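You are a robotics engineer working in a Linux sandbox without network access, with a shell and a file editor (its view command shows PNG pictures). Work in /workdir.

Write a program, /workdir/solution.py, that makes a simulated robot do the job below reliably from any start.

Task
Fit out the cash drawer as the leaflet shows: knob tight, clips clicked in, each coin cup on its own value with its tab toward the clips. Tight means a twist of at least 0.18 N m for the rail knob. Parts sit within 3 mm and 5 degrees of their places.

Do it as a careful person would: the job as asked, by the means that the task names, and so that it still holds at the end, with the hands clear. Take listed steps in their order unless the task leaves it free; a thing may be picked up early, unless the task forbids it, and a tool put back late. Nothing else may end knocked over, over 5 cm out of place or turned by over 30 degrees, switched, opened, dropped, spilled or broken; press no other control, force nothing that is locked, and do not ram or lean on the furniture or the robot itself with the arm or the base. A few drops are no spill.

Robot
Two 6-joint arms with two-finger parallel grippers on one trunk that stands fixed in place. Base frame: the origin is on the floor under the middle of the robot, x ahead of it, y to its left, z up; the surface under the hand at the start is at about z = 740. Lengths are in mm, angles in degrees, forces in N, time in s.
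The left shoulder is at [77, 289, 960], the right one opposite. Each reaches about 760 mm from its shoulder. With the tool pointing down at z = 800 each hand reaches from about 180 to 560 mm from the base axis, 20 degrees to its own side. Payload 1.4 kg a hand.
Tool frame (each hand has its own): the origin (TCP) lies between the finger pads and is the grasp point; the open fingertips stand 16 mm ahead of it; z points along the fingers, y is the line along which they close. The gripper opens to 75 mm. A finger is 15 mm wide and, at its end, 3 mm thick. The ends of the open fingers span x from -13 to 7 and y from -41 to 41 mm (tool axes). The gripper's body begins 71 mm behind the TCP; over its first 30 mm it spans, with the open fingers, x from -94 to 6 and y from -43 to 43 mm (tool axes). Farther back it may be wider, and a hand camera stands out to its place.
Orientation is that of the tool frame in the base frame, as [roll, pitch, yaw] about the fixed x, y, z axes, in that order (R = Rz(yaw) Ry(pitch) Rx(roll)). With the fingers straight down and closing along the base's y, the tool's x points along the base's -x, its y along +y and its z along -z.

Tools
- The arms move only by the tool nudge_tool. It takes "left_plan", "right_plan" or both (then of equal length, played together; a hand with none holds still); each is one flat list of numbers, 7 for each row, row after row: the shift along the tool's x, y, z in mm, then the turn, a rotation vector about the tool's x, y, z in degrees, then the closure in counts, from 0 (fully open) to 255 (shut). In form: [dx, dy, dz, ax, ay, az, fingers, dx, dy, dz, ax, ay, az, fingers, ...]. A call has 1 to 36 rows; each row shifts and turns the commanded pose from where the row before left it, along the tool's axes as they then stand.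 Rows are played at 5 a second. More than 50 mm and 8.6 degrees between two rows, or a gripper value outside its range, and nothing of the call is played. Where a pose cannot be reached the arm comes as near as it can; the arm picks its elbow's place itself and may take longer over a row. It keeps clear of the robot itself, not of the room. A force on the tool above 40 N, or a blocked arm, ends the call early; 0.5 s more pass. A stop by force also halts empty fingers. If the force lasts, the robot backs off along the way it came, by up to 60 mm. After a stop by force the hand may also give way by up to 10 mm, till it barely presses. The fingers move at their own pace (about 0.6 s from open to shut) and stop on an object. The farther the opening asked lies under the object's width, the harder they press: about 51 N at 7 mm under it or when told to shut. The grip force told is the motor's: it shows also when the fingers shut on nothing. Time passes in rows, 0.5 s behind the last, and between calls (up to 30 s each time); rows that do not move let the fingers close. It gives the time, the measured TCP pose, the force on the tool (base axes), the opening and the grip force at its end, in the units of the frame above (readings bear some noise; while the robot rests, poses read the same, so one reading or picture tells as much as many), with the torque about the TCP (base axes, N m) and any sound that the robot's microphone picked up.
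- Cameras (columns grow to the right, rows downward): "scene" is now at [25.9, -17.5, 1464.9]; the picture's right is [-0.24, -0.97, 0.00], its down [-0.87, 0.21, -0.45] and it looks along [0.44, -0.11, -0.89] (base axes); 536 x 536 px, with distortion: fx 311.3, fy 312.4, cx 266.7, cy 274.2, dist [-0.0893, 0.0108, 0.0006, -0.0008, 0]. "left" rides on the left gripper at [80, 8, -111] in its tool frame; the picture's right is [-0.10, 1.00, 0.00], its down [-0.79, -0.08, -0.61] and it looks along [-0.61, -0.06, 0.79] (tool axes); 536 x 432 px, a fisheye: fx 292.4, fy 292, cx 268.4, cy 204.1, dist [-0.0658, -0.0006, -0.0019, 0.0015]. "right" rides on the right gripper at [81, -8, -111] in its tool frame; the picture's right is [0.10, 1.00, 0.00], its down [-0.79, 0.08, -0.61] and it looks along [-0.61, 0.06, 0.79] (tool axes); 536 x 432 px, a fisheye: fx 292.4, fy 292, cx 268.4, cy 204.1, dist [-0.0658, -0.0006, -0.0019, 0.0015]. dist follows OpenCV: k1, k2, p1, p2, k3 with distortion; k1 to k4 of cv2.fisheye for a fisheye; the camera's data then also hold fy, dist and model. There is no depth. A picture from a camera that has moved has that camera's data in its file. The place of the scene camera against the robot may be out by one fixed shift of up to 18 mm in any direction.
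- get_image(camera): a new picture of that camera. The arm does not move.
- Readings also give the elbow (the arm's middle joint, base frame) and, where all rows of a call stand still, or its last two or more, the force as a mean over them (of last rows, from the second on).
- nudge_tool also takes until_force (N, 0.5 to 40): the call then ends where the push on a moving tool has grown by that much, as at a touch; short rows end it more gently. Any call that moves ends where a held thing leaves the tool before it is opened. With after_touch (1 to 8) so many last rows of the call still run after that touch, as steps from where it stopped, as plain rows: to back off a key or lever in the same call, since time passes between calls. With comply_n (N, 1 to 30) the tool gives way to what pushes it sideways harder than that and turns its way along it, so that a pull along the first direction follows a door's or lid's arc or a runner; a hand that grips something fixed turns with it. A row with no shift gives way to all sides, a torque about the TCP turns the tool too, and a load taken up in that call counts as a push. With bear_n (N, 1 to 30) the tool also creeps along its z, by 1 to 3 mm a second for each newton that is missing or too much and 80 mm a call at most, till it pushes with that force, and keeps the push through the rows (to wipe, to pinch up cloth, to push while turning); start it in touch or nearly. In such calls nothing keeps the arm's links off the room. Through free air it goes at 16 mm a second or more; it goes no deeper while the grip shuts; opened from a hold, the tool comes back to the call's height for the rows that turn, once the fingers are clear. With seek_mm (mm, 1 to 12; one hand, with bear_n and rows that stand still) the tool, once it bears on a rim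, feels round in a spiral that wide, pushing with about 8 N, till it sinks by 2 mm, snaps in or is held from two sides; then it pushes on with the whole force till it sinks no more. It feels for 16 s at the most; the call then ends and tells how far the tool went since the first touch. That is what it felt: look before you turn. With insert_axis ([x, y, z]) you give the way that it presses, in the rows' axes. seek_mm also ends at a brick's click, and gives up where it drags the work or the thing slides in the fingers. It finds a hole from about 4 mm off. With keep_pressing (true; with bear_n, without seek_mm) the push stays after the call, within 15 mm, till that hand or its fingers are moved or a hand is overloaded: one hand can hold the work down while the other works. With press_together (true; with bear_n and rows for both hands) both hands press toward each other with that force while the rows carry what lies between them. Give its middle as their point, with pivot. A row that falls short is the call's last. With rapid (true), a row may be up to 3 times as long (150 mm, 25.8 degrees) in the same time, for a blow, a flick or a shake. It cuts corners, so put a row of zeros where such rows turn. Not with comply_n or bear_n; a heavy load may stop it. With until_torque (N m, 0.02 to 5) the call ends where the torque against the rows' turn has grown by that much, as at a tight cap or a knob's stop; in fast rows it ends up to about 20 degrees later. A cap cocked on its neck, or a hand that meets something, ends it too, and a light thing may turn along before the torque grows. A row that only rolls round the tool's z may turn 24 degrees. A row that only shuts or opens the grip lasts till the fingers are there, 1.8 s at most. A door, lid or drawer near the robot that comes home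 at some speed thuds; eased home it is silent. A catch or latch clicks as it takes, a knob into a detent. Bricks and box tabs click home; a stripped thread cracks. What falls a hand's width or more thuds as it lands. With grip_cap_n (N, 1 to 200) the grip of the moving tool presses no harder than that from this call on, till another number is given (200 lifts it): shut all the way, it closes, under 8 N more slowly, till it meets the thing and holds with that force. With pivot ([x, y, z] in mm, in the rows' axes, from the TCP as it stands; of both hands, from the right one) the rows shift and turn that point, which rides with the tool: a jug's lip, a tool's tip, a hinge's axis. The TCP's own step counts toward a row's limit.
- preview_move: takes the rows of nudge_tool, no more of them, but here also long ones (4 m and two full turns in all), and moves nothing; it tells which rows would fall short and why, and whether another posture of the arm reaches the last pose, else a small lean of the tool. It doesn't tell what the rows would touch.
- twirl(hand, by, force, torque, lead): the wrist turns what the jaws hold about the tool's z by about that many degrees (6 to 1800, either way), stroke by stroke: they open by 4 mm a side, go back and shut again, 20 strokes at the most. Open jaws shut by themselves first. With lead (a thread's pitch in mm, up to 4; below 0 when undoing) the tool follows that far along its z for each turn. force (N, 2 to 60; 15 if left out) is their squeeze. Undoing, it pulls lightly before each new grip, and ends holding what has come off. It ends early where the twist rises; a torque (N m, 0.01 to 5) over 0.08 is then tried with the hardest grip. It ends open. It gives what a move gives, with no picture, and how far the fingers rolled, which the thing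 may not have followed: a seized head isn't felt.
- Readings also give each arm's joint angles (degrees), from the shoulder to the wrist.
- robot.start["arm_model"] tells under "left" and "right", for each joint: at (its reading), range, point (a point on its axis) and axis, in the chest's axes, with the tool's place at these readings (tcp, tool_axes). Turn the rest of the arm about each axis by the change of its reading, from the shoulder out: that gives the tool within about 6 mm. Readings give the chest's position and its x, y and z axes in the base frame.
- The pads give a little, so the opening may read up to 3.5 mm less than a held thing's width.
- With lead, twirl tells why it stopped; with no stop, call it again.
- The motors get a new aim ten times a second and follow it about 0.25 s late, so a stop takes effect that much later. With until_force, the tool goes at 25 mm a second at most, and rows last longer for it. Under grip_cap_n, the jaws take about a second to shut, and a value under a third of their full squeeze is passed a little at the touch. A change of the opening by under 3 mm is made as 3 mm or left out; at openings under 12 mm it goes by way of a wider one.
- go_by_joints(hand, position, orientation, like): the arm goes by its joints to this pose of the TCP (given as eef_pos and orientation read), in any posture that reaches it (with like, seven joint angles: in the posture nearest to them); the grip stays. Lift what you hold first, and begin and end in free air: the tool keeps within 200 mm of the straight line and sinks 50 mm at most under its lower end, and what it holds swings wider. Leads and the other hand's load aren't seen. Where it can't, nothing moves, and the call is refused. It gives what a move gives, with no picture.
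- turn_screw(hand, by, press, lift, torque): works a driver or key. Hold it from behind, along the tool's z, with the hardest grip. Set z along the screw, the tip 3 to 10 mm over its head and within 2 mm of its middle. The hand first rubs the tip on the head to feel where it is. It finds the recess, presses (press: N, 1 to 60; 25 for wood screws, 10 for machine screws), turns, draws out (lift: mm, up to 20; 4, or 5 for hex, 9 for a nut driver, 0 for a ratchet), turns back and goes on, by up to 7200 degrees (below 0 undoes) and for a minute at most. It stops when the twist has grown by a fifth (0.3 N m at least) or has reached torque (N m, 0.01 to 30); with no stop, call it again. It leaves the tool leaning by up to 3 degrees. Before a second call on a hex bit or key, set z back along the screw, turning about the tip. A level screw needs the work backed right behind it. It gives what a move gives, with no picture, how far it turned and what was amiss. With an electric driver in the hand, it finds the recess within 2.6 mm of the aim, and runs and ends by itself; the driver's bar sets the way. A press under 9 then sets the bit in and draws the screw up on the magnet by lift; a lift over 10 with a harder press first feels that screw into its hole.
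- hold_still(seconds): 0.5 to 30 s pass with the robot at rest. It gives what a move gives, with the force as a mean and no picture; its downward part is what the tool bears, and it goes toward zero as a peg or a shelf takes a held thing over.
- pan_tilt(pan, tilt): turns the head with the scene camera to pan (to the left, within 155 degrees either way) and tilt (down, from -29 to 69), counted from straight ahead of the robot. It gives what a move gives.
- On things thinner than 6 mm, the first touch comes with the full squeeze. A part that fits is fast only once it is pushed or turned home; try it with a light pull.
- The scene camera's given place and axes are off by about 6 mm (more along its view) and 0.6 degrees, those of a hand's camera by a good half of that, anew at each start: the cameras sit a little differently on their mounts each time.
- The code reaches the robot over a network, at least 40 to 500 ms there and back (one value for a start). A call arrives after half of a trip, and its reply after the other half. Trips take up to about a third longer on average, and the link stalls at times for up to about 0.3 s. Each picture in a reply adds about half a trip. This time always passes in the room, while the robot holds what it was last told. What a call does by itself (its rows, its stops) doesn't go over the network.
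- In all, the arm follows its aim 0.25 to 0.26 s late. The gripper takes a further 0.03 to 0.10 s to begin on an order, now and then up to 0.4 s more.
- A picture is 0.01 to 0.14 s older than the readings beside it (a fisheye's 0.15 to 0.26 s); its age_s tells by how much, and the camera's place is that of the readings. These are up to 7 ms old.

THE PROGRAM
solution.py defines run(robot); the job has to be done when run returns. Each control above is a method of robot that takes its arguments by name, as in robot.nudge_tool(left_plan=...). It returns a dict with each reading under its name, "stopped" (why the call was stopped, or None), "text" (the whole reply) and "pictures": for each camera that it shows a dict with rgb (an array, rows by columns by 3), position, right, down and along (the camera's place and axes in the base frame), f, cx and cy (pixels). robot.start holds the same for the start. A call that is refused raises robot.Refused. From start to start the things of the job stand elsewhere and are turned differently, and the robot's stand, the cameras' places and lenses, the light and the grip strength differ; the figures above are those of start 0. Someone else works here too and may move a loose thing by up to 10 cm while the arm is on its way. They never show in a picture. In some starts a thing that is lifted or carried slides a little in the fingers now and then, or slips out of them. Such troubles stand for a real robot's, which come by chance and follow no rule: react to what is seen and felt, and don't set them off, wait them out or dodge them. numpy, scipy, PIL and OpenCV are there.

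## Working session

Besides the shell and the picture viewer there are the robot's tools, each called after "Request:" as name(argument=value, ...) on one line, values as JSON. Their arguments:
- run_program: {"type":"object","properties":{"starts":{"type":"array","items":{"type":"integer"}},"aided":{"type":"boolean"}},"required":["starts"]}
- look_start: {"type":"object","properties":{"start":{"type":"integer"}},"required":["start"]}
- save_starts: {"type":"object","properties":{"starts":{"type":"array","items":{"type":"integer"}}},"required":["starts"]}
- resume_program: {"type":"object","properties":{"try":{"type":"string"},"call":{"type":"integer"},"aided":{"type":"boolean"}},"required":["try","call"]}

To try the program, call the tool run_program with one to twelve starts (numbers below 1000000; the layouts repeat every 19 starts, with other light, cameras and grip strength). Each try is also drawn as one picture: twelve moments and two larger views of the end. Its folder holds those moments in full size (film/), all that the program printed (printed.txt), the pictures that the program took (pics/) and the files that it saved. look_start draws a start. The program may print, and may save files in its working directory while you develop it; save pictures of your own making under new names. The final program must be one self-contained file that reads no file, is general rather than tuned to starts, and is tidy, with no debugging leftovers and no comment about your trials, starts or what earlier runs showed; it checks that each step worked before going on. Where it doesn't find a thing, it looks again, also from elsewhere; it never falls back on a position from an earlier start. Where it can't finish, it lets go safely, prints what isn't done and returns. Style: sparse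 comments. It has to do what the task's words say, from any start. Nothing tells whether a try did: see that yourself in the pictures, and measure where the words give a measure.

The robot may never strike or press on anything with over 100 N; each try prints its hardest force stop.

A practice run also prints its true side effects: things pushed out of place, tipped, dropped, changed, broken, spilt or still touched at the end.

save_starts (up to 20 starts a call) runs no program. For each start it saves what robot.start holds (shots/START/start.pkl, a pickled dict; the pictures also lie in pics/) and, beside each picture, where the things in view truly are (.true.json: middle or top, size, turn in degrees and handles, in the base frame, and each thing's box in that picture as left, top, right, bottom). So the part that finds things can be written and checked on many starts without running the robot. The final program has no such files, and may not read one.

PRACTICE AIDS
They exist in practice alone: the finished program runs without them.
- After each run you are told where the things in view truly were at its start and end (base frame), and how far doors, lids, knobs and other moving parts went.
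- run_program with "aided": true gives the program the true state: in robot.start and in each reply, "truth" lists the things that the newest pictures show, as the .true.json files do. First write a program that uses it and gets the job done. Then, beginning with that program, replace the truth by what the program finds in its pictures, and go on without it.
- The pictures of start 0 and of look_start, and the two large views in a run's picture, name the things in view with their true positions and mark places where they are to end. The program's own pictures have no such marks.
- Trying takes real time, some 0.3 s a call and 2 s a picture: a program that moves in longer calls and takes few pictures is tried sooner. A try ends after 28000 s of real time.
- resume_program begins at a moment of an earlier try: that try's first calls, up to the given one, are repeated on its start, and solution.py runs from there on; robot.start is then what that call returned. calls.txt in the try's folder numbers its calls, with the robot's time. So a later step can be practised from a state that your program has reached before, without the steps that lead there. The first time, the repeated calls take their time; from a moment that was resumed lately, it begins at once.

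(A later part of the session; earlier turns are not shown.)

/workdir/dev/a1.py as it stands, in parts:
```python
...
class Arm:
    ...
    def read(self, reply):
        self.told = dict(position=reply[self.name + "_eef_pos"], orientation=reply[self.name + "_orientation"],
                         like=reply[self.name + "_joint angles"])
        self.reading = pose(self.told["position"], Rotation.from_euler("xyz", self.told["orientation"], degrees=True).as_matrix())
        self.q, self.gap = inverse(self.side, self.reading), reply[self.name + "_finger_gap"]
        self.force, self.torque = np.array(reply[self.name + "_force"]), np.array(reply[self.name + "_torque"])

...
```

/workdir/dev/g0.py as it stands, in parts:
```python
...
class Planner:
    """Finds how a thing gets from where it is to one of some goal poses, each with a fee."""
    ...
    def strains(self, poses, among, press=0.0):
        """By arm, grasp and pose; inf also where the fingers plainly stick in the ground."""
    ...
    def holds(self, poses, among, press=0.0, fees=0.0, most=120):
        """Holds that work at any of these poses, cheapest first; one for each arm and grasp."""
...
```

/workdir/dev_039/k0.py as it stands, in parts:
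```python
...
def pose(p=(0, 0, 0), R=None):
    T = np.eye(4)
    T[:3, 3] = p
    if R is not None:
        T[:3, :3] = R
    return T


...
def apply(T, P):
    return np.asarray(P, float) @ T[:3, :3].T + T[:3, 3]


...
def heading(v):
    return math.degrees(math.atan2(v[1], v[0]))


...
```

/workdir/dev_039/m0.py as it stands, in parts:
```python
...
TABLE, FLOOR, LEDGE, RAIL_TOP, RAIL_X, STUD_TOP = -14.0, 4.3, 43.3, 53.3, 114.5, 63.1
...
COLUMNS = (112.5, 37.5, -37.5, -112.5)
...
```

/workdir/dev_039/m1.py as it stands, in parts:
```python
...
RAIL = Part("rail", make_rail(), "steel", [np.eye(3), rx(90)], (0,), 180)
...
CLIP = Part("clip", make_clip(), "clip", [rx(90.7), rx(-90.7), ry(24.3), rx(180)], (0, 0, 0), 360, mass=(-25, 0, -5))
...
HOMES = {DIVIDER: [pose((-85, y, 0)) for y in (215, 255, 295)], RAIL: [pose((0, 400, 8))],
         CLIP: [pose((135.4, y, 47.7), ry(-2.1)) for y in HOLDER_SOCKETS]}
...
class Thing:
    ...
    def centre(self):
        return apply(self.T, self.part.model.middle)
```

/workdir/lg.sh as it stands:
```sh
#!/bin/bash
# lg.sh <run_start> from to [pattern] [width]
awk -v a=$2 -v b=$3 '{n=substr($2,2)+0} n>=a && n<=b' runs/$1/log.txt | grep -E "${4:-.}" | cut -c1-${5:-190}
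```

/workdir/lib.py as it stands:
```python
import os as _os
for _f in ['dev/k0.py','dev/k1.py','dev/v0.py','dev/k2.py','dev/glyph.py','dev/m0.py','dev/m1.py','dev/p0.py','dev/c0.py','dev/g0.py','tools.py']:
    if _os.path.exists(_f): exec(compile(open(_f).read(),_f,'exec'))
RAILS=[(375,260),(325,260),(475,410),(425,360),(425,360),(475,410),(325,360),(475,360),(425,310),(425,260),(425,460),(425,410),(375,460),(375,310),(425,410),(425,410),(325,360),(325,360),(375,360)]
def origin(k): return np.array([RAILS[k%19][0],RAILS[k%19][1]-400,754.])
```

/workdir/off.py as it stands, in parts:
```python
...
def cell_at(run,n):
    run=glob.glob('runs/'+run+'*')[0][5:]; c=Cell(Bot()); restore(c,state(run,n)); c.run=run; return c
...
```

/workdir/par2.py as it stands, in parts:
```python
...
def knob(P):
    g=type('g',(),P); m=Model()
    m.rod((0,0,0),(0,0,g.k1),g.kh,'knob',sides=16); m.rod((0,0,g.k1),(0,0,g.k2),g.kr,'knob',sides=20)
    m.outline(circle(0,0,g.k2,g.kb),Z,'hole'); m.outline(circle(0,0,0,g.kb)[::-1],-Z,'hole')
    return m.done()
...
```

```bash
cd /workdir; sed -n '/^class Thing/,$p' dev/m1.py; ./lg.sh 043_start48 432 456 "." 200 | cut -c1-210 | head -40; echo; ./lg.sh 043_start43 543 560 "." 200 | cut -c1-230 | head -50
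```

```text
class Thing:
    """One loose part: where it is believed to be, whether a hand's camera has seen it there, whether it is fitted."""

    def __init__(self, part, name):
        self.part, self.name, self.T, self.last = part, name, None, HERE
        self.sure = self.done = self.fast = False

    def note(self, T):
        """Takes a newly found pose, or None. The rail looks alike both ways round, so it keeps the way it last had."""
        self.last = self.last if self.T is None else self.T
        self.T = aligned(RAIL, T, self.last) if self.part is RAIL and T is not None else T

    @property
    def body(self):
        return self.part.model, self.T

    @property
    def at_home(self):
        return any(max(difference(self.part, self.T, home)) < 5 for home in HOMES.get(self.part, ()))

    @property
    def centre(self):
        return apply(self.T, self.part.model.middle)
914 #433 look right [111.  -37.6 112.3] fix [ 0.3 -0.7  0.9  0.2 -0.1 -0. ] sup 0.75 195 True
914 #433 sits clip <0.98 sup0.80 n207 col0.91 bl0.12 sh0.63 [114.3 -37.7  54.1] r[-0.  -0.6 -0.5]> <0.99 sup0.80 n207 col0.91 bl0.12 sh0.63 [113.9 -37.7  54.4] r[-0.  -1.3 -0.6]> 0.4181375085843254 0.
914 #433 PLAN clip <left c1.17 tilt9 tip[-78.5   5.9 -40.8] y[ 1.  -0.  -0.3] gap26> -> <right c1.98 tilt53 tip[4.8 0.  5.3] y[0. 1. 0.] gap26> PASS goal[114.5  37.5  53.3] r[0. 0. 0.]
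925 #436 look left [ 90.5 203.7  61.9] fix [ 0.3  1.2 -0.5 -0.   0.   0.2] sup 0.66 406 True
925 #436 track clip <0.96 sup0.72 n318 col0.94 bl0.08 sh1.00 [ 30.7 266.1   9. ] r[-61.8 -81.   81.7]>
925 #436 take 0.8341502347059414 0.8874271428882208 2
927 #437 approach 13 [ 0.6  0.1 -0.8 -0.2  0.3  0.2] [-0.3 -0.4  2.6]
928 #438 approach 0 [ 0.   0.4  1.6  0.1 -0.1 -0.1] [-8.   0.2  1.7]
929 #439 approach 0 [-0.4 -0.4  0.9  0.1 -0.  -0.1] [-2.9 -0.6  0.8]
930 #440 closed 8.7 9.9
933 #441 TROUBLE clip no free way
933 #441 PLAN clip <left c0.00 tilt8 tip[-78.4   7.5 -40.4] y[ 1.   0.  -0.3] gap27> -> <right c1.98 tilt53 tip[4.8 0.  5.3] y[0. 1. 0.] gap26> PASS goal[114.5  37.5  53.3] r[0. 0. 0.]
942 #444 look right [-145.8  -20.5  165.9] fix [ 0.7 -0.5 -0.   0.2  0.3  0.2] sup 0.87 548 True
942 #444 passed <0.42 sup0.63 n218 col0.14 bl0.28 sh0.59 [-133.1   44.7  131.7] r[-59.1 -69.2 114.3]> change [ 0.7 -0.4 -4.1] [-2.6  3.9  0.1]
944 #445 TROUBLE clip the other hand can't make it out
944 #445 PLAN clip <left c0.00 tilt8 tip[-78.4   7.5 -40.4] y[ 1.   0.  -0.3] gap27> -> <left c0.37 tilt8 tip[-78.4   7.5 -40.4] y[ 1.   0.  -0.3] gap27> STOP[-39.2 358.6  10. ] r[-52.8 -91.4  90.3]
949 #447 look left [ 34.6 311.6  47.7] fix [ 0.1 -0.2  0.2 -0.1 -0.  -0. ] sup 0.90 69 True
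949 #447 held <-0.13 sup0.09 n382 col0.04 bl0.23 sh1.00 [-38.2 359.6  37.3] r[-53.2 -92.   90.5]> change [0. 0. 0.] [0. 0. 0.]
949 #447 SLID <0.53 sup0.50 n282 col0.55 bl0.29 sh1.00 [-42.1 340.9  20.2] r[ -52.7 -111.8   95.2]> change [-14.   17.7  13.6] [-11.3 -14.7   4.1]
949 #447 SLID <0.64 sup0.52 n271 col0.75 bl0.30 sh0.95 [-45.1 341.4  22.4] r[ -53.2 -118.    88.7]> change [-12.1  15.5  15.8] [-17.3 -14.8   1.6]
949 #447 TROUBLE clip it has slid in the fingers
949 #447 PLAN clip <left c0.00 tilt9 tip[-78.5   8.3 -37.3] y[ 0.9  0.1 -0.5] gap27> -> <right c1.98 tilt53 tip[4.8 0.  5.3] y[0. 1. 0.] gap26> PASS goal[114.5  37.5  53.3] r[0. 0. 0.]
965 #451 look right [-127.8  -36.4  198.6] fix [ 2.  -0.9 -2.   0.3 -0.   0. ] sup 0.80 480 True
965 #451 passed <0.51 sup0.66 n212 col0.34 bl0.38 sh0.57 [-143.4   46.7  214.1] r[ -28.8 -104.3  103.9]> change [  7.3 -20.  -15. ] [  7.7   3.7 -12. ]
968 #452 TROUBLE clip out of reach
968 #452 PLAN clip None

1081 #543 ===== fit_knob
1081 #543 PLAN clip <left c4.65 tilt34 tip[1.9 1.9 5.5] y[0.6 0.3 0.7] gap48> -> <left c6.43 tilt33 tip[1.9 1.9 5.5] y[0.6 0.3 0.7] gap41> ROUGH STOP[-105.6 -263.4    9.3] r[ 21.2  17.8 -98.3]
1086 #545 look left [174.9 148.7  53. ] fix [ 0.8 -1.4 -0.4 -0.1  0.1 -0.1] sup 0.56 206 True
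1086 #545 take 0.0 0.0 0.9689159393310547
1088 #546 approach 13 [-0.6  0.7 -0.3  0.   0.1  0.3] [-11.5   3.7   1. ]
1089 #547 approach 0 [-1.6  0.3 -0.7  0.   0.3  0.2] [-11.4   3.8   2.1]
1090 #548 closed 0.0 31.84122921842484
1092 #550 TROUBLE clip the fingers missed it
1096 #552 look left [136.2 109.8 111.8] fix [ 1.7 -2.8  1.2 -0.1 -0.2 -0.3] sup 0.66 481 True
1096 #552 track clip <-0.02 sup0.14 n197 col0.06 bl0.11 sh1.00 [204.6 134.4  -5.2] r[-85.4 -37.1  38. ]>
1096 #552 detect clip <-0.02 sup0.14 n197 col0.06 bl0.11 sh1.00 [204.6 134.4  -5.2] r[-85.4 -37.1  38. ]> <0.41 sup0.26 n93 col0.73 bl0.21 sh0.53 [195.2 155.    4.3] r[-153.1   89.3    6.8]>
1103 #554 look left [137.2 112.  114.7] fix [ 0.9  0.2 -0.3 -0.1  0.   0.1] sup 0.58 203 True
1103 #554 track clip <-0.02 sup0.30 n90 col-0.04 bl0.20 sh0.54 [184.4 136.8  -6.8] r[-75.5 -18.9  63.7]>
1103 #554 detect clip <-0.02 sup0.30 n90 col-0.04 bl0.20 sh0.54 [184.4 136.8  -6.8] r[-75.5 -18.9  63.7]> <0.71 sup0.71 n146 col0.70 bl0.14 sh0.98 [196.2 158.5   2.9] r[-114.2 -112.7  -29.4]>
1103 #554 PLAN clip None
1124 #556 look left [154.7 133.2 109. ] fix [ 0.7 -1.3 -0.6 -0.  -0.  -0.1] sup 0.57 176 True
1124 #556 track clip <0.74 sup0.75 n210 col0.70 bl0.15 sh1.00 [194.4 156.    5.4] r[-115.5 -111.9  -29.3]>
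1124 #556 detect clip <0.74 sup0.75 n210 col0.70 bl0.15 sh1.00 [194.4 156.    5.4] r[-115.5 -111.9  -29.3]> <0.74 sup0.75 n215 col0.69 bl0.14 sh1.00 [194.2 155.9   5.7] r[-115.7 -111.5  -28.7]>
1124 #556 PLAN clip None
1124 #556 PLAN clip <left c1.88 tilt55 tip[0.8 0.  8.4] y[-0.  1. -0.] gap33> -> <left c10.53 tilt53 tip[0.8 0.  8.4] y[0. 1. 0.] gap33> goal[ 114.5 -112.5   53.3] r[0. 0. 0.]
1137 #558 look left [123.1 210.  106.2] fix [ 0.8  0.5  0.1  0.  -0.1  0.1] sup 0.56 254 True
1137 #558 track clip <0.87 sup0.76 n207 col0.71 bl0.09 sh0.50 [134.8 212.   47.7] r[ 0.4 -2.4  0.3]>
1137 #558 track clip <0.76 sup0.70 n221 col0.59 bl0.11 sh0.53 [136.  255.6  48. ] r[ 0.2 -2.4 -0.2]>
1137 #558 track clip <0.82 sup0.76 n215 col0.64 bl0.11 sh0.57 [135.1 299.5  47.6] r[ 0.3 -2.4 -0.2]>
1137 #558 track clip <0.67 sup0.66 n80 col0.72 bl0.17 sh0.80 [197.7 155.7   4.2] r[-120.3 -107.8  -27.1]>
1137 #558 detect clip <0.67 sup0.66 n80 col0.72 bl0.17 sh0.80 [197.7 155.7   4.2] r[-120.3 -107.8  -27.1]> <0.51 sup0.51 n77 col0.69 bl0.15 sh0.81 [206.9 158.1  -2.2] r[-66.5 -74.2  51.5]>
1137 #558 take 0.1364661260160969 0.48449539355480475 2
1140 #559 approach 13 [-0.6  0.3 -0.8  0.1 -0.1  0.1] [ 1.  -1.3  3.8]
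1141 #560 approach 0 [-0.   0.  -0.1  0.1 -0.   0.1] [-2.4 -0.2  3. ]
```

```bash
cd /workdir; grep -n -E "clip" runs/043_start43/log.txt | head -24 | cut -c1-200; python show.py 043_start43 545 552 554 m=01 s=1.0 c=3
```

```text
10:16 #13 home clip [135.4 212.   47.7] <-0.00 sup0.00 n0 col0.00 bl1.00 sh0.00 [135.4 212.   47.7] r[ 0.  -2.1  0. ]>
11:16 #13 home clip [135.4 256.   47.7] <0.87 sup0.69 n84 col0.98 bl0.07 sh0.32 [135.4 255.4  47.8] r[ 0.2 -2.1 -0.1]>
12:16 #13 home clip [135.4 300.   47.7] <0.94 sup0.79 n81 col0.94 bl0.05 sh0.37 [135.3 299.7  47.7] r[ 0.1 -2.1 -0.2]>
13:16 #13 home clip [135.4 344.   47.7] <-0.14 sup0.02 n81 col0.00 bl0.02 sh0.36 [135.4 344.   47.7] r[-0.  -2.1  0. ]>
15:21 #15 home clip [135.4 212.   47.7] <0.91 sup0.71 n179 col0.86 bl0.08 sh1.00 [135.6 211.9  47.8] r[ 0.6 -2.3 -0.1]>
16:21 #15 home clip [135.4 344.   47.7] <-0.14 sup0.02 n139 col0.00 bl0.04 sh0.26 [133.2 345.8  47.9] r[-0.2 -2.4  0.5]>
18:21 #15 detect clip <0.55 sup0.43 n19 col0.90 bl0.11 sh0.58 [  74.8 -390.1    9.3] r[  5.1  23.9 -23.7]>
57:82 #31 glimpse clip <0.43 sup0.46 n26 col0.35 bl0.21 sh1.00 [134.  121.4  51.9] r[  -2.9  -61.8 -116.3]>
59:97 #34 track clip <-0.19 sup0.10 n198 col-0.07 bl0.29 sh1.00 [135.  125.6  52.6] r[ -10.1  -86.9 -100.8]>
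60:97 #34 detect clip <-0.19 sup0.10 n198 col-0.07 bl0.29 sh1.00 [135.  125.6  52.6] r[ -10.1  -86.9 -100.8]> <0.37 sup0.30 n147 col0.85 bl0.17 sh0.66 [184.2 143.6   8.7] r[  81.5 -150.8   -3.4]>
61:97 #34 track clip <0.95 sup0.71 n183 col0.94 bl0.08 sh0.96 [135.  212.1  47.9] r[ 0.2 -2.4  0.2]>
63:106 #36 track clip <-0.04 sup0.23 n134 col0.12 bl0.16 sh1.00 [139.7 116.   55.1] r[  -9.9  -60.7 -114.6]>
64:106 #36 detect clip <-0.04 sup0.23 n134 col0.12 bl0.16 sh1.00 [139.7 116.   55.1] r[  -9.9  -60.7 -114.6]> <0.25 sup0.30 n110 col0.61 bl0.17 sh0.59 [173.3 137.3   7.7] r[129.  106.9  58.1]>
65:106 #36 track clip <0.89 sup0.69 n160 col0.86 bl0.09 sh0.92 [134.9 211.9  47.7] r[ 0.  -2.5  0.5]>
67:118 #38 sweep clip <0.49 sup0.27 n79 col0.87 bl0.20 sh0.76 [185.5 140.8  -4.4] r[-30.8   8.9 144.9]>
69:121 #40 track clip <0.22 sup0.18 n136 col0.57 bl0.26 sh1.00 [182.3 140.8  -5.5] r[-33.1   8.3 149.4]>
70:121 #40 detect clip <0.22 sup0.18 n136 col0.57 bl0.26 sh1.00 [182.3 140.8  -5.5] r[-33.1   8.3 149.4]> <0.37 sup0.19 n137 col0.79 bl0.17 sh0.76 [179.6 146.3  -4.9] r[-47.   96.5 -95. ]>
72:128 #42 track clip <0.14 sup0.11 n215 col0.50 bl0.17 sh1.00 [184.  136.4  -4.7] r[-31.7   8.4 147. ]>
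73:128 #42 detect clip <0.14 sup0.11 n215 col0.50 bl0.17 sh1.00 [184.  136.4  -4.7] r[-31.7   8.4 147. ]> <0.41 sup0.51 n159 col0.23 bl0.17 sh0.57 [166.2 131.6   6.4] r[ 97.9 124.5  67.3]>
75:141 #44 sweep clip <0.61 sup0.65 n198 col0.69 bl0.12 sh1.00 [188.3 135.6  -2.1] r[-71.7 -20.1  57.4]>
77:144 #46 track clip <0.63 sup0.65 n215 col0.74 bl0.12 sh1.00 [188.6 136.1  -2.1] r[-72.2 -19.3  57.3]>
78:144 #46 detect clip <0.63 sup0.65 n215 col0.74 bl0.12 sh1.00 [188.6 136.1  -2.1] r[-72.2 -19.3  57.3]> <0.64 sup0.65 n215 col0.74 bl0.12 sh1.00 [188.7 136.   -2.4] r[-72.1 -19.1  57.4]>
457:1081 #543 PLAN clip <left c4.65 tilt34 tip[1.9 1.9 5.5] y[0.6 0.3 0.7] gap48> -> <left c6.43 tilt33 tip[1.9 1.9 5.5] y[0.6 0.3 0.7] gap41> ROUGH STOP[-105.6 -263.4    9.3] r[ 21.2  17.8 -98.3]
463:1092 #550 TROUBLE clip the fingers missed it
```

View /workdir/v/a.png

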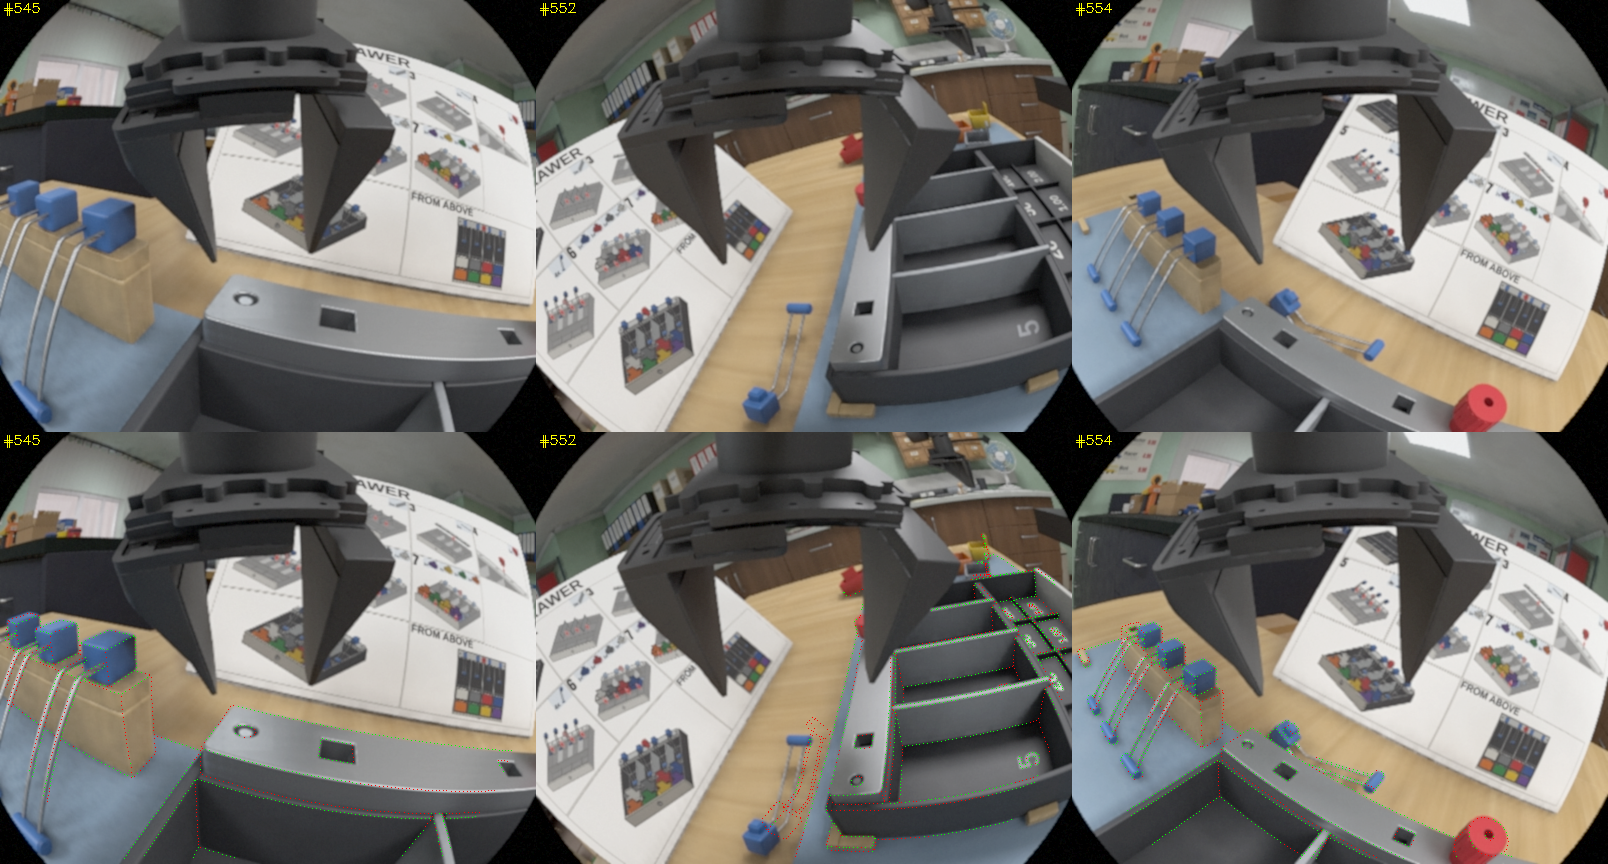

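```bash
cd /workdir; python show.py 043_start43 34 42 46 m=01 s=1.0 c=3; sed -n 1,33p dev/m1.py; sed -n 205,357p dev/p0.py
```

```text
class Part:
    """A kind of loose part: its model, the solids that show its colour, the ways it can lie and a fee for laying it so."""

    def __init__(self, kind, model, paint, rests, fees, turns, hulls=None, mass=None):
        self.kind, self.model, self.paint, self.rests, self.turns = kind, model, paint, rests, turns
        self.stands = [(rest, fee) for rest, fee in zip(rests, fees) if fee is not None]
        hulls = hulls or [corners for _, corners, its in model.solids if its == PAINT[paint]]
        self.hulls = sorted(hulls, key=lambda corners: -np.ptp(corners, axis=0).prod())
        self.anchor = (self.hulls[0].min(0) + self.hulls[0].max(0)) / 2
        self.mass = self.anchor if mass is None else np.array(mass, float)


def cup_part(paint):
    model = make_cup(paint)
    body = np.vstack([corners for _, corners, _ in model.solids[1:-1]])
    rests = [np.eye(3), ry(90), ry(-90), rx(90), rx(-90), ry(-153)]
    return Part("cup", model, paint, rests, (0, 3, 3), 360, [np.unique(body, axis=0), model.solids[-1][1]])


DIVIDER = Part("divider", Model().box(-64, 64, -1.95, 1.95, 0, 39, "divider").done(), "divider", [np.eye(3), rx(90)], (None, 0), 180)
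RAIL = Part("rail", make_rail(), "steel", [np.eye(3), rx(90)], (0,), 180)
KNOB = Part("knob", make_knob(), "knob", [np.eye(3), rx(180), rx(90), rx(70)], (0, 3, 2), 360, mass=(0, 0, 16))
CLIP = Part("clip", make_clip(), "clip", [rx(90.7), rx(-90.7), ry(24.3), rx(180)], (0, 0, 0), 360, mass=(-25, 0, -5))
CUPS = {paint: cup_part(paint) for _, paints in CUP_ROWS for paint in paints}
HOMES = {DIVIDER: [pose((-85, y, 0)) for y in (215, 255, 295)], RAIL: [pose((0, 400, 8))],
         CLIP: [pose((135.4, y, 47.7), ry(-2.1)) for y in HOLDER_SOCKETS]}
SOCKETS = [pose((RAIL_X, y, RAIL_TOP + 1.5)) for y in COLUMNS]


class Thing:
    """One loose part: where it is believed to be, whether a hand's camera has seen it there, whether it is fitted."""
        best = again
    return best


def grounded(view, sighting, others, relief):
    """The sighting brought to rest on what lies under it; it counts less if the picture doesn't agree with that."""
    part, T = sighting.part, sighting.T
    for home in HOMES.get(part, []) + SOCKETS * (part is CLIP):
        if max(difference(part, T, home)) < 7:
            home = home if T[:3, 0] @ home[:3, 0] > 0 else home @ pose(R=rz(180))
            return Sighting(view, part, home, others, spread((1.5, 1, 0.3), (0.7, 0.5, 1)))
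    rest = relief.settle(part, T, view.T[:3, 3])
    if max(difference(part, T, rest)) < 28:
        rested = Sighting(view, part, rest, others, spread((1.5, 1.5, 0.5), (0.7, 0.7, 2)))
        if rested.score > sighting.score - 0.06:
            return rested
    sighting.score -= 0.06 + min(0.1, difference(part, T, rest)[0] / 100)
    return sighting


def blobs(view, part, others, near=None, within=1e4):
    """Middles of the patches of the part's colour that known things don't account for, largest first."""
    like = likeness(view, part.paint)
    grid = pixel_grid(view, 3)
    rays = view.rays(grid.reshape(-1, 2))
    eye = view.T[:3, 3]
    depth, paint, _ = cast(others, eye, rays)
    hit = eye + rays * depth[:, None]
    astray = (depth > 2000) | (hit[:, 0] > 340) | (np.abs(hit[:, 1]) > 640) | ~view.inside(grid.reshape(-1, 2))
    astray |= np.isin(paint, (PAINT["hand"], PAINT["paper"]))
    known = akin(paint, part.paint) & ((paint != PAINT["drawer"]) | (part.paint != "white"))

    def spread_out(mask, by):
        mask = cv2.resize(mask.reshape(grid.shape[:2]).astype(np.uint8), None, fx=3, fy=3, interpolation=cv2.INTER_NEAREST)
        return cv2.dilate(np.roll(mask, (-1, -1), (0, 1)), np.ones((by, by)))[:view.height, :view.width] > 0

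    like[spread_out(astray | known, 5 if view.fisheye else 3)] = 0
    high = spread_out(hit[:, 2] > 22, 1)
    like[high] = np.maximum(like[high], 0)
    mask = (like > 0.2).astype(np.uint8)
    if part.paint in SHADES:
        mask = cv2.morphologyEx(mask, cv2.MORPH_OPEN, np.ones((5, 5) if view.fisheye else (3, 3)))
    mask = cv2.morphologyEx(mask, cv2.MORPH_CLOSE, np.ones((3, 3)))
    _, _, stats, middles = cv2.connectedComponentsWithStats(mask)
    face = np.prod(np.sort(np.ptp(part.hulls[0], axis=0))[1:])
    found = []
    for area, uv in zip(stats[1:, 4], middles[1:]):
        spot = view.at_height(uv, 12.0)
        share = area * (np.linalg.norm(spot - eye) / view.f[0]) ** 2 / face
        if share > 0.15 and area > 5 and (near is None or np.linalg.norm(spot[:2] - near[:2]) < within):
            found.append((abs(math.log(share / 1.5)), uv))
    return like, [uv for _, uv in sorted(found, key=lambda f: f[0])]


def guesses(view, part, like, uv, relief, turns):
    """Poses near the pixel uv whose outline best covers the part's colour, best first."""
    eye, ray = view.T[:3, 3], view.rays(uv)
    size = np.linalg.norm(part.model.corners - part.anchor, axis=1).max()
    per_mm = view.f[0] / np.linalg.norm(view.at_height(uv, 25.0) - eye) * 1.15
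    scale = min(1.0, (55 if part.kind == "clip" else 36) / (size * per_mm))
    half = int(size * per_mm * scale) + 2
    slip = int(np.ptp(part.hulls[0], axis=0).max() * 0.4 * per_mm * scale) + 1
    origin = uv * scale - half - slip
    patch = cv2.warpAffine(cv2.GaussianBlur(like, (0, 0), 0.4 / scale), np.array([[scale, 0, -origin[0]], [0, scale, -origin[1]]]), (2 * (half + slip) + 1,) * 2)
    found = []
    for R in turns:
        for T in relief.on_ray(part, R, eye, ray):
            mask = silhouette(view, part, T, uv - half / scale, scale, (2 * half + 1,) * 2).astype(np.float32)
            _, score, _, at = cv2.minMaxLoc(cv2.matchTemplate(patch, mask, cv2.TM_CCORR))
            anchor = apply(T, part.anchor)
            found.append((score, shifted(T, view.at_height(uv + (np.array(at) - slip) / scale, anchor[2]) - anchor)))
    return sorted(found, key=lambda f: -f[0])


def difference(part, A, B):
    """Distance and angle between two poses of a part, leaving out the turns that change nothing."""
    apart = float(np.linalg.norm(apply(A, part.model.middle) - apply(B, part.model.middle)))
    if part.kind == "knob":
        return apart, math.degrees(math.acos(np.clip(A[:3, 2] @ B[:3, 2], -1, 1)))
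    if part.turns == 180:
        return apart, math.degrees(math.acos(min(1.0, np.abs((A[:3, :2] * B[:3, :2]).sum(0)).min())))
    return apart, gap_between(A, B)[1]


def lying_poses(view, part, like, uv, relief, thorough):
    """Likely poses of a part seen at the pixel uv, each with a bonus for being usual."""
    spot, leans = view.at_height(uv, 12.0), [np.eye(3)]
    yaws = np.arange(0, part.turns, {"knob": 30, "cup": 15}.get(part.kind, 7.5))
    for axis, edge, out in ((0, MAT[1], Y), (0, MAT[0], -Y), (1, MAT[2], X), (1, MAT[3], -X)):
        if part.kind == "cup" and abs(spot[axis] - edge) < 50:
            leans.append(rot(out * 19))
    if thorough:
        leans += [rot(rz(a) @ X * b) for a in range(0, 360, 60) for b in (20, 40)]
    lists = []
    for rest in part.rests:
        turns = yaws[:1] if part.kind == "knob" and abs(rest[2, 2]) > 0.9 else yaws
        lists.append(guesses(view, part, like, uv, relief, [lean @ rz(yaw) @ rest for lean in leans for yaw in turns]))
    most = max([ranked[0][0] for ranked in lists if ranked], default=0)
    for index, ranked in enumerate(lists):
        usual, tried = index == 0 and part.kind != "clip", []
        for fill, T in ranked[:40]:
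            room = len(tried) < (4 if usual or thorough else 2)
            if room and fill > (0.7 if usual else 0.85) * most and all(max(difference(part, T, U)) > 14 for U in tried):
                tried.append(T)
                yield T, 0.05 * usual


def spanning_poses(view, head, rollers, relief):
    """Poses of a clip with its head at one pixel and its roller at one of some others."""
    def places(uv, up):
        spots = [view.at_height(uv, level + up) for level in (TABLE, 0.0, FLOOR, 11.0, LEDGE, RAIL_TOP)]
        return [p for p in spots if any(abs(relief.at(p + 7 * e) + up - p[2]) < 2 for e in (X, -X, Y, -Y))]

    def frame(axis, beside):
        across = unit(np.cross(beside, axis))
        return np.c_[axis, across, np.cross(axis, across)]

    span = CLIP.hulls[1].mean(0) - CLIP.anchor
    pairs = [(abs(np.linalg.norm(b - a) - np.linalg.norm(span)), k, a, b)
             for k, roller in enumerate(rollers) for a in places(head, 12.0) for b in places(roller, 8.0)]
    tried = set()
    for wrong, k, a, b in sorted(pairs, key=lambda p: p[0]):
        if wrong < 14 and k not in tried and len(tried) < 2:
            tried.add(k)
            for roll in range(0, 360, 30):
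                R = frame(unit(b - a), Z) @ rx(roll) @ frame(unit(span), Y).T
                yield pose((a + b) / 2 - R @ (CLIP.anchor + span / 2), R), 0.0


def detect(view, part, others, relief, near=None, within=1e4, thorough=False):
    """Sightings of the part in a view, one for each patch of its colour, best first."""
    like, spots = blobs(view, part, others, near, within)
    found = []
    for uv in spots[:6 if part.kind == "clip" else 3]:
        pixel = view.f[0] / np.linalg.norm(view.at_height(uv, 12.0) - view.T[:3, 3])
        taken = [view.project(apply(s.T, hull.mean(0))) for s in found if s.score > 0.6 for hull in part.hulls]
        if any(np.linalg.norm(at - uv) < 10 * pixel for at in taken):
            continue
        sources = [lying_poses(view, part, like, uv, relief, thorough)]
        if part is CLIP:
            sources.insert(0, spanning_poses(view, uv, spots, relief))
        best = []
        for source in sources:
            if not best or best[0].score < 0.72:
                root = spread((2.5, 2.5, 3), (3.5, 3.5, 5))
                tried = [(Sighting(view, part, T, others, root), bonus) for T, bonus in source]
                tried = [s for s, _ in sorted(tried, key=lambda t: -t[0].score - t[1])]
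                tried = [s for k, s in enumerate(tried[:4]) if s.score > tried[0].score - 0.1
                         and all(max(difference(part, s.T, before.T)) > 6 for before in tried[:k])]
                best += [grounded(view, track(view, part, s.T, others), others, relief) for s in tried]
                best.sort(key=lambda s: -s.rank)
        found += best[:1]
    return sorted(found, key=lambda s: -s.score)
```

View /workdir/v/a.png

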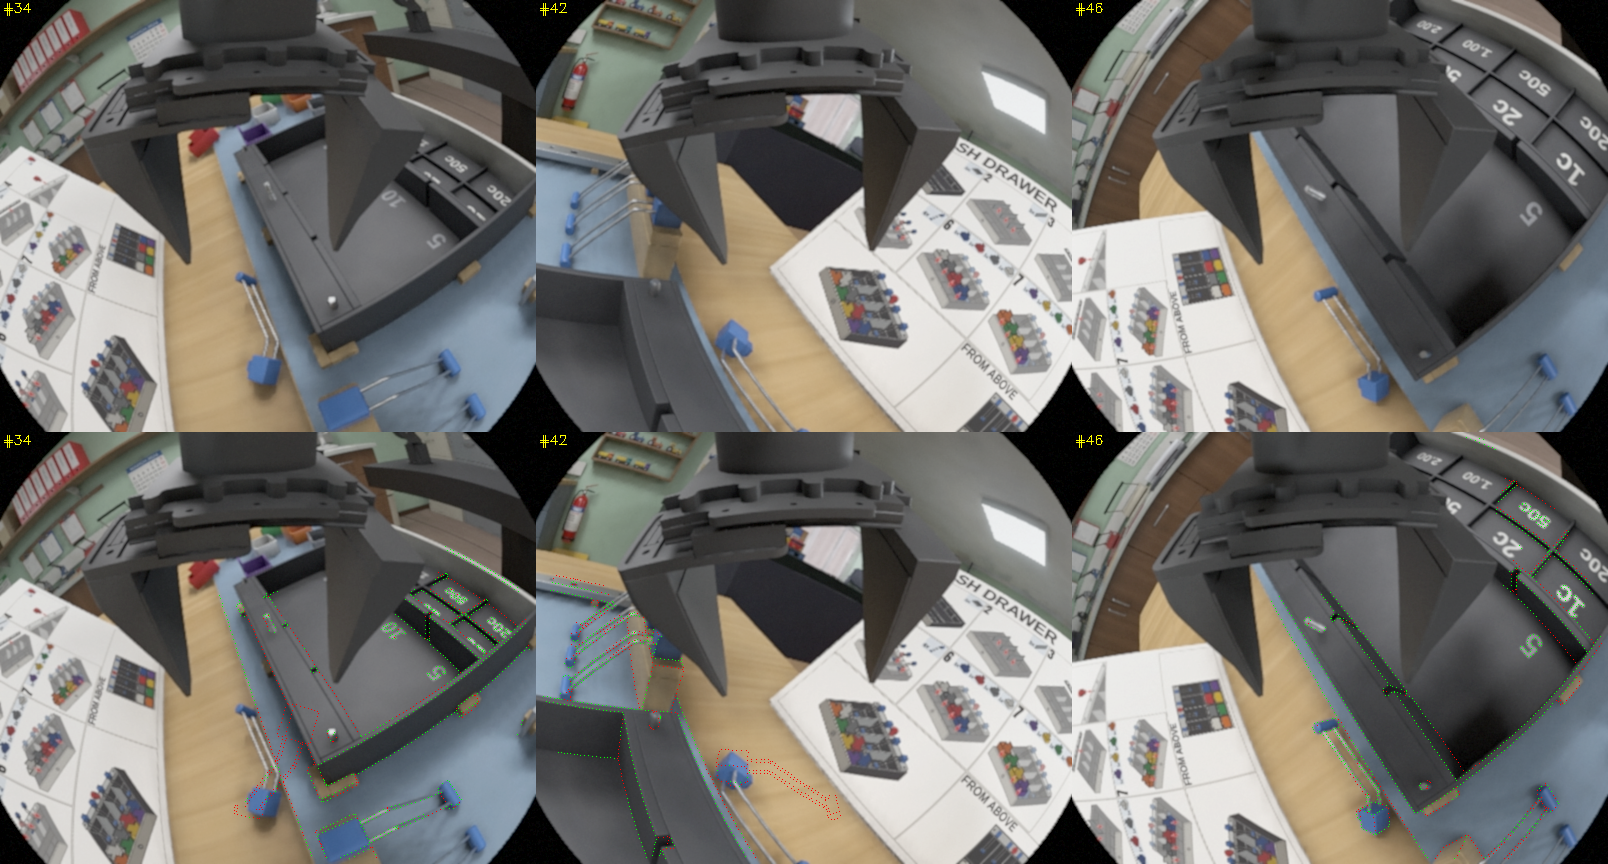

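```bash
cd /workdir; cat > t50.py <<'E'
exec(open('off.py').read())
for n in (543,556):
    c=cell_at('043_start43',n); th=[t for t in c.clips if t.T is not None and t.centre[0]>150][0]
    print(n,th.T, 'head',apply(th.T,CLIP.anchor),'roller',apply(th.T,(-78.3,0,-40)), 'base',apply(c.arms[0].posture.from_base,apply(th.T,CLIP.anchor)),apply(c.arms[0].posture.from_base,apply(th.T,(-78.3,0,-40))))
    print('leaflet',c.fixed[2][1][:3,3],heading(c.fixed[2][1][:3,0]))
    P=Planner(c,th,[pose((RAIL_X,y,RAIL_TOP)) for y in COLUMNS],0.0,[])
    for name,among in (('exact',P.exact),('rough',P.rough)):
        s=P.strains([th.T],among); print(name,len(among),'finite',np.isfinite(s).sum((1,2)))
        h=P.holds([th.T],among); print(len(h)); 
        for x in h[:5]: print('  ',x)
    # without rail
    c.rail.T=HOMES[RAIL][0]; c.knob.T=pose((-60,345,0))
    P=Planner(c,th,[pose((RAIL_X,y,RAIL_TOP)) for y in COLUMNS],0.0,[])
    for name,among in (('exact',P.exact),('rough',P.rough)):
        h=P.holds([th.T],among); print('no rail',name,len(h)); 
        for x in h[:3]: print('  ',x)
E
time python t50.py; sed -n '/def make_clip/,/^def make_cup/p' dev/m0.py; sed -n '/^def slack/,/^$/p' dev/k0.py; grep -n "LOW\b.*=\|HIGH.*=" dev/k0.py
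```

```text
543 [[  0.56  -0.44  -0.7  188.69]
 [  0.77  -0.03   0.63 136.02]
 [ -0.3   -0.9    0.33  -2.4 ]
 [  0.     0.     0.     1.  ]] head [182.36 141.7    0.54] roller [173.18  50.08   7.86] base [652.02 149.99 740.68] [642.83  58.4  748.27]
leaflet [286.75  35.39 -14.  ] -0.8559605060865679
exact 4416 finite [14  0]
0
rough 68196 finite [1471    4]
21
   <left c4.43 tilt34 tip[ 3.53 -0.54  5.01] y[0.63 0.27 0.73] gap48>
   <left c4.65 tilt34 tip[1.9  1.93 5.49] y[0.63 0.27 0.73] gap48>
   <left c4.82 tilt34 tip[ 1.29 -2.53  7.66] y[0.63 0.27 0.73] gap48>
   <left c4.97 tilt34 tip[-0.34 -0.05  8.14] y[0.63 0.27 0.73] gap48>
   <left c5.25 tilt34 tip[ 3.21 -0.5   4.77] y[0.71 0.12 0.69] gap46>
no rail exact 0
no rail rough 23
   <left c4.43 tilt34 tip[ 3.53 -0.54  5.01] y[0.63 0.27 0.73] gap48>
   <left c4.65 tilt34 tip[1.9  1.93 5.49] y[0.63 0.27 0.73] gap48>
   <left c4.82 tilt34 tip[ 1.29 -2.53  7.66] y[0.63 0.27 0.73] gap48>
556 [[  0.02   1.     0.05 194.38]
 [  0.9   -0.04   0.44 155.97]
 [  0.44   0.04  -0.9    5.37]
 [  0.     0.     0.     1.  ]] head [194.85 159.95  -2.69] roller [190.75  68.13   6.48] base [664.97 168.02 737.92] [660.83  76.22 747.27]
leaflet [286.75  35.39 -14.  ] -0.8559605060865679
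exact 4416 finite [43  6]
0
rough 63360 finite [2500    0]
76
   <left c3.63 tilt40 tip[-0.38  1.26 10.71] y[ 0.86 -0.3   0.41] gap46>
   <left c3.94 tilt40 tip[ 0.33 -1.08  7.54] y[ 0.86 -0.3   0.41] gap46>
   <left c4.32 tilt40 tip[1.05 3.53 9.36] y[ 0.86 -0.3   0.41] gap46>
   <left c4.46 tilt40 tip[1.76 1.19 6.19] y[ 0.86 -0.3   0.41] gap46>
   <left c4.60 tilt40 tip[-1.82 -1.01 12.06] y[ 0.86 -0.3   0.41] gap46>
no rail exact 0
no rail rough 120
   <left c3.62 tilt40 tip[-0.38  1.26 10.71] y[ 0.86 -0.3   0.41] gap46>
   <left c3.85 tilt40 tip[ 0.33 -1.08  7.54] y[ 0.86 -0.3   0.41] gap46>
   <left c4.13 tilt46 tip[ 0.21 -1.08  7.79] y[ 0.86 -0.3   0.41] gap46>
def make_clip():
    m = Model().box(-10.6, 10.6, -8.45, 8.45, 0.6, 17.4, "clip").box(-4.85, 4.85, -4.85, 4.85, -8, 0.6, "clip")
    for y in (6, -6):
        m.rod((-10.6, y, 10.3), (-26.1, y, 10.3), 0.95, "steel", 8).rod((-26.1, y, 10.3), (-78.3, y, -40), 0.95, "steel", 8)
    return m.rod((-78.3, -10.4, -40), (-78.3, 10.4, -40), 4.95, "clip").done()


def make_cup(paint):
def slack(q):
    """Degrees left to the nearest joint limit or to the stretched elbow; below 0 is out of reach."""
    return np.minimum(np.minimum(q - LOW, HIGH - q).min(-1), (q[..., 2] - 23) / 2)
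86:LOW = np.array([-140.0, -88, 2, -88, -88, -118])
87:HIGH = np.array([140.0, 118, 175, 85, 88, 118])
real	0m13.407s
user	0m13.335s
sys	0m0.171s
```

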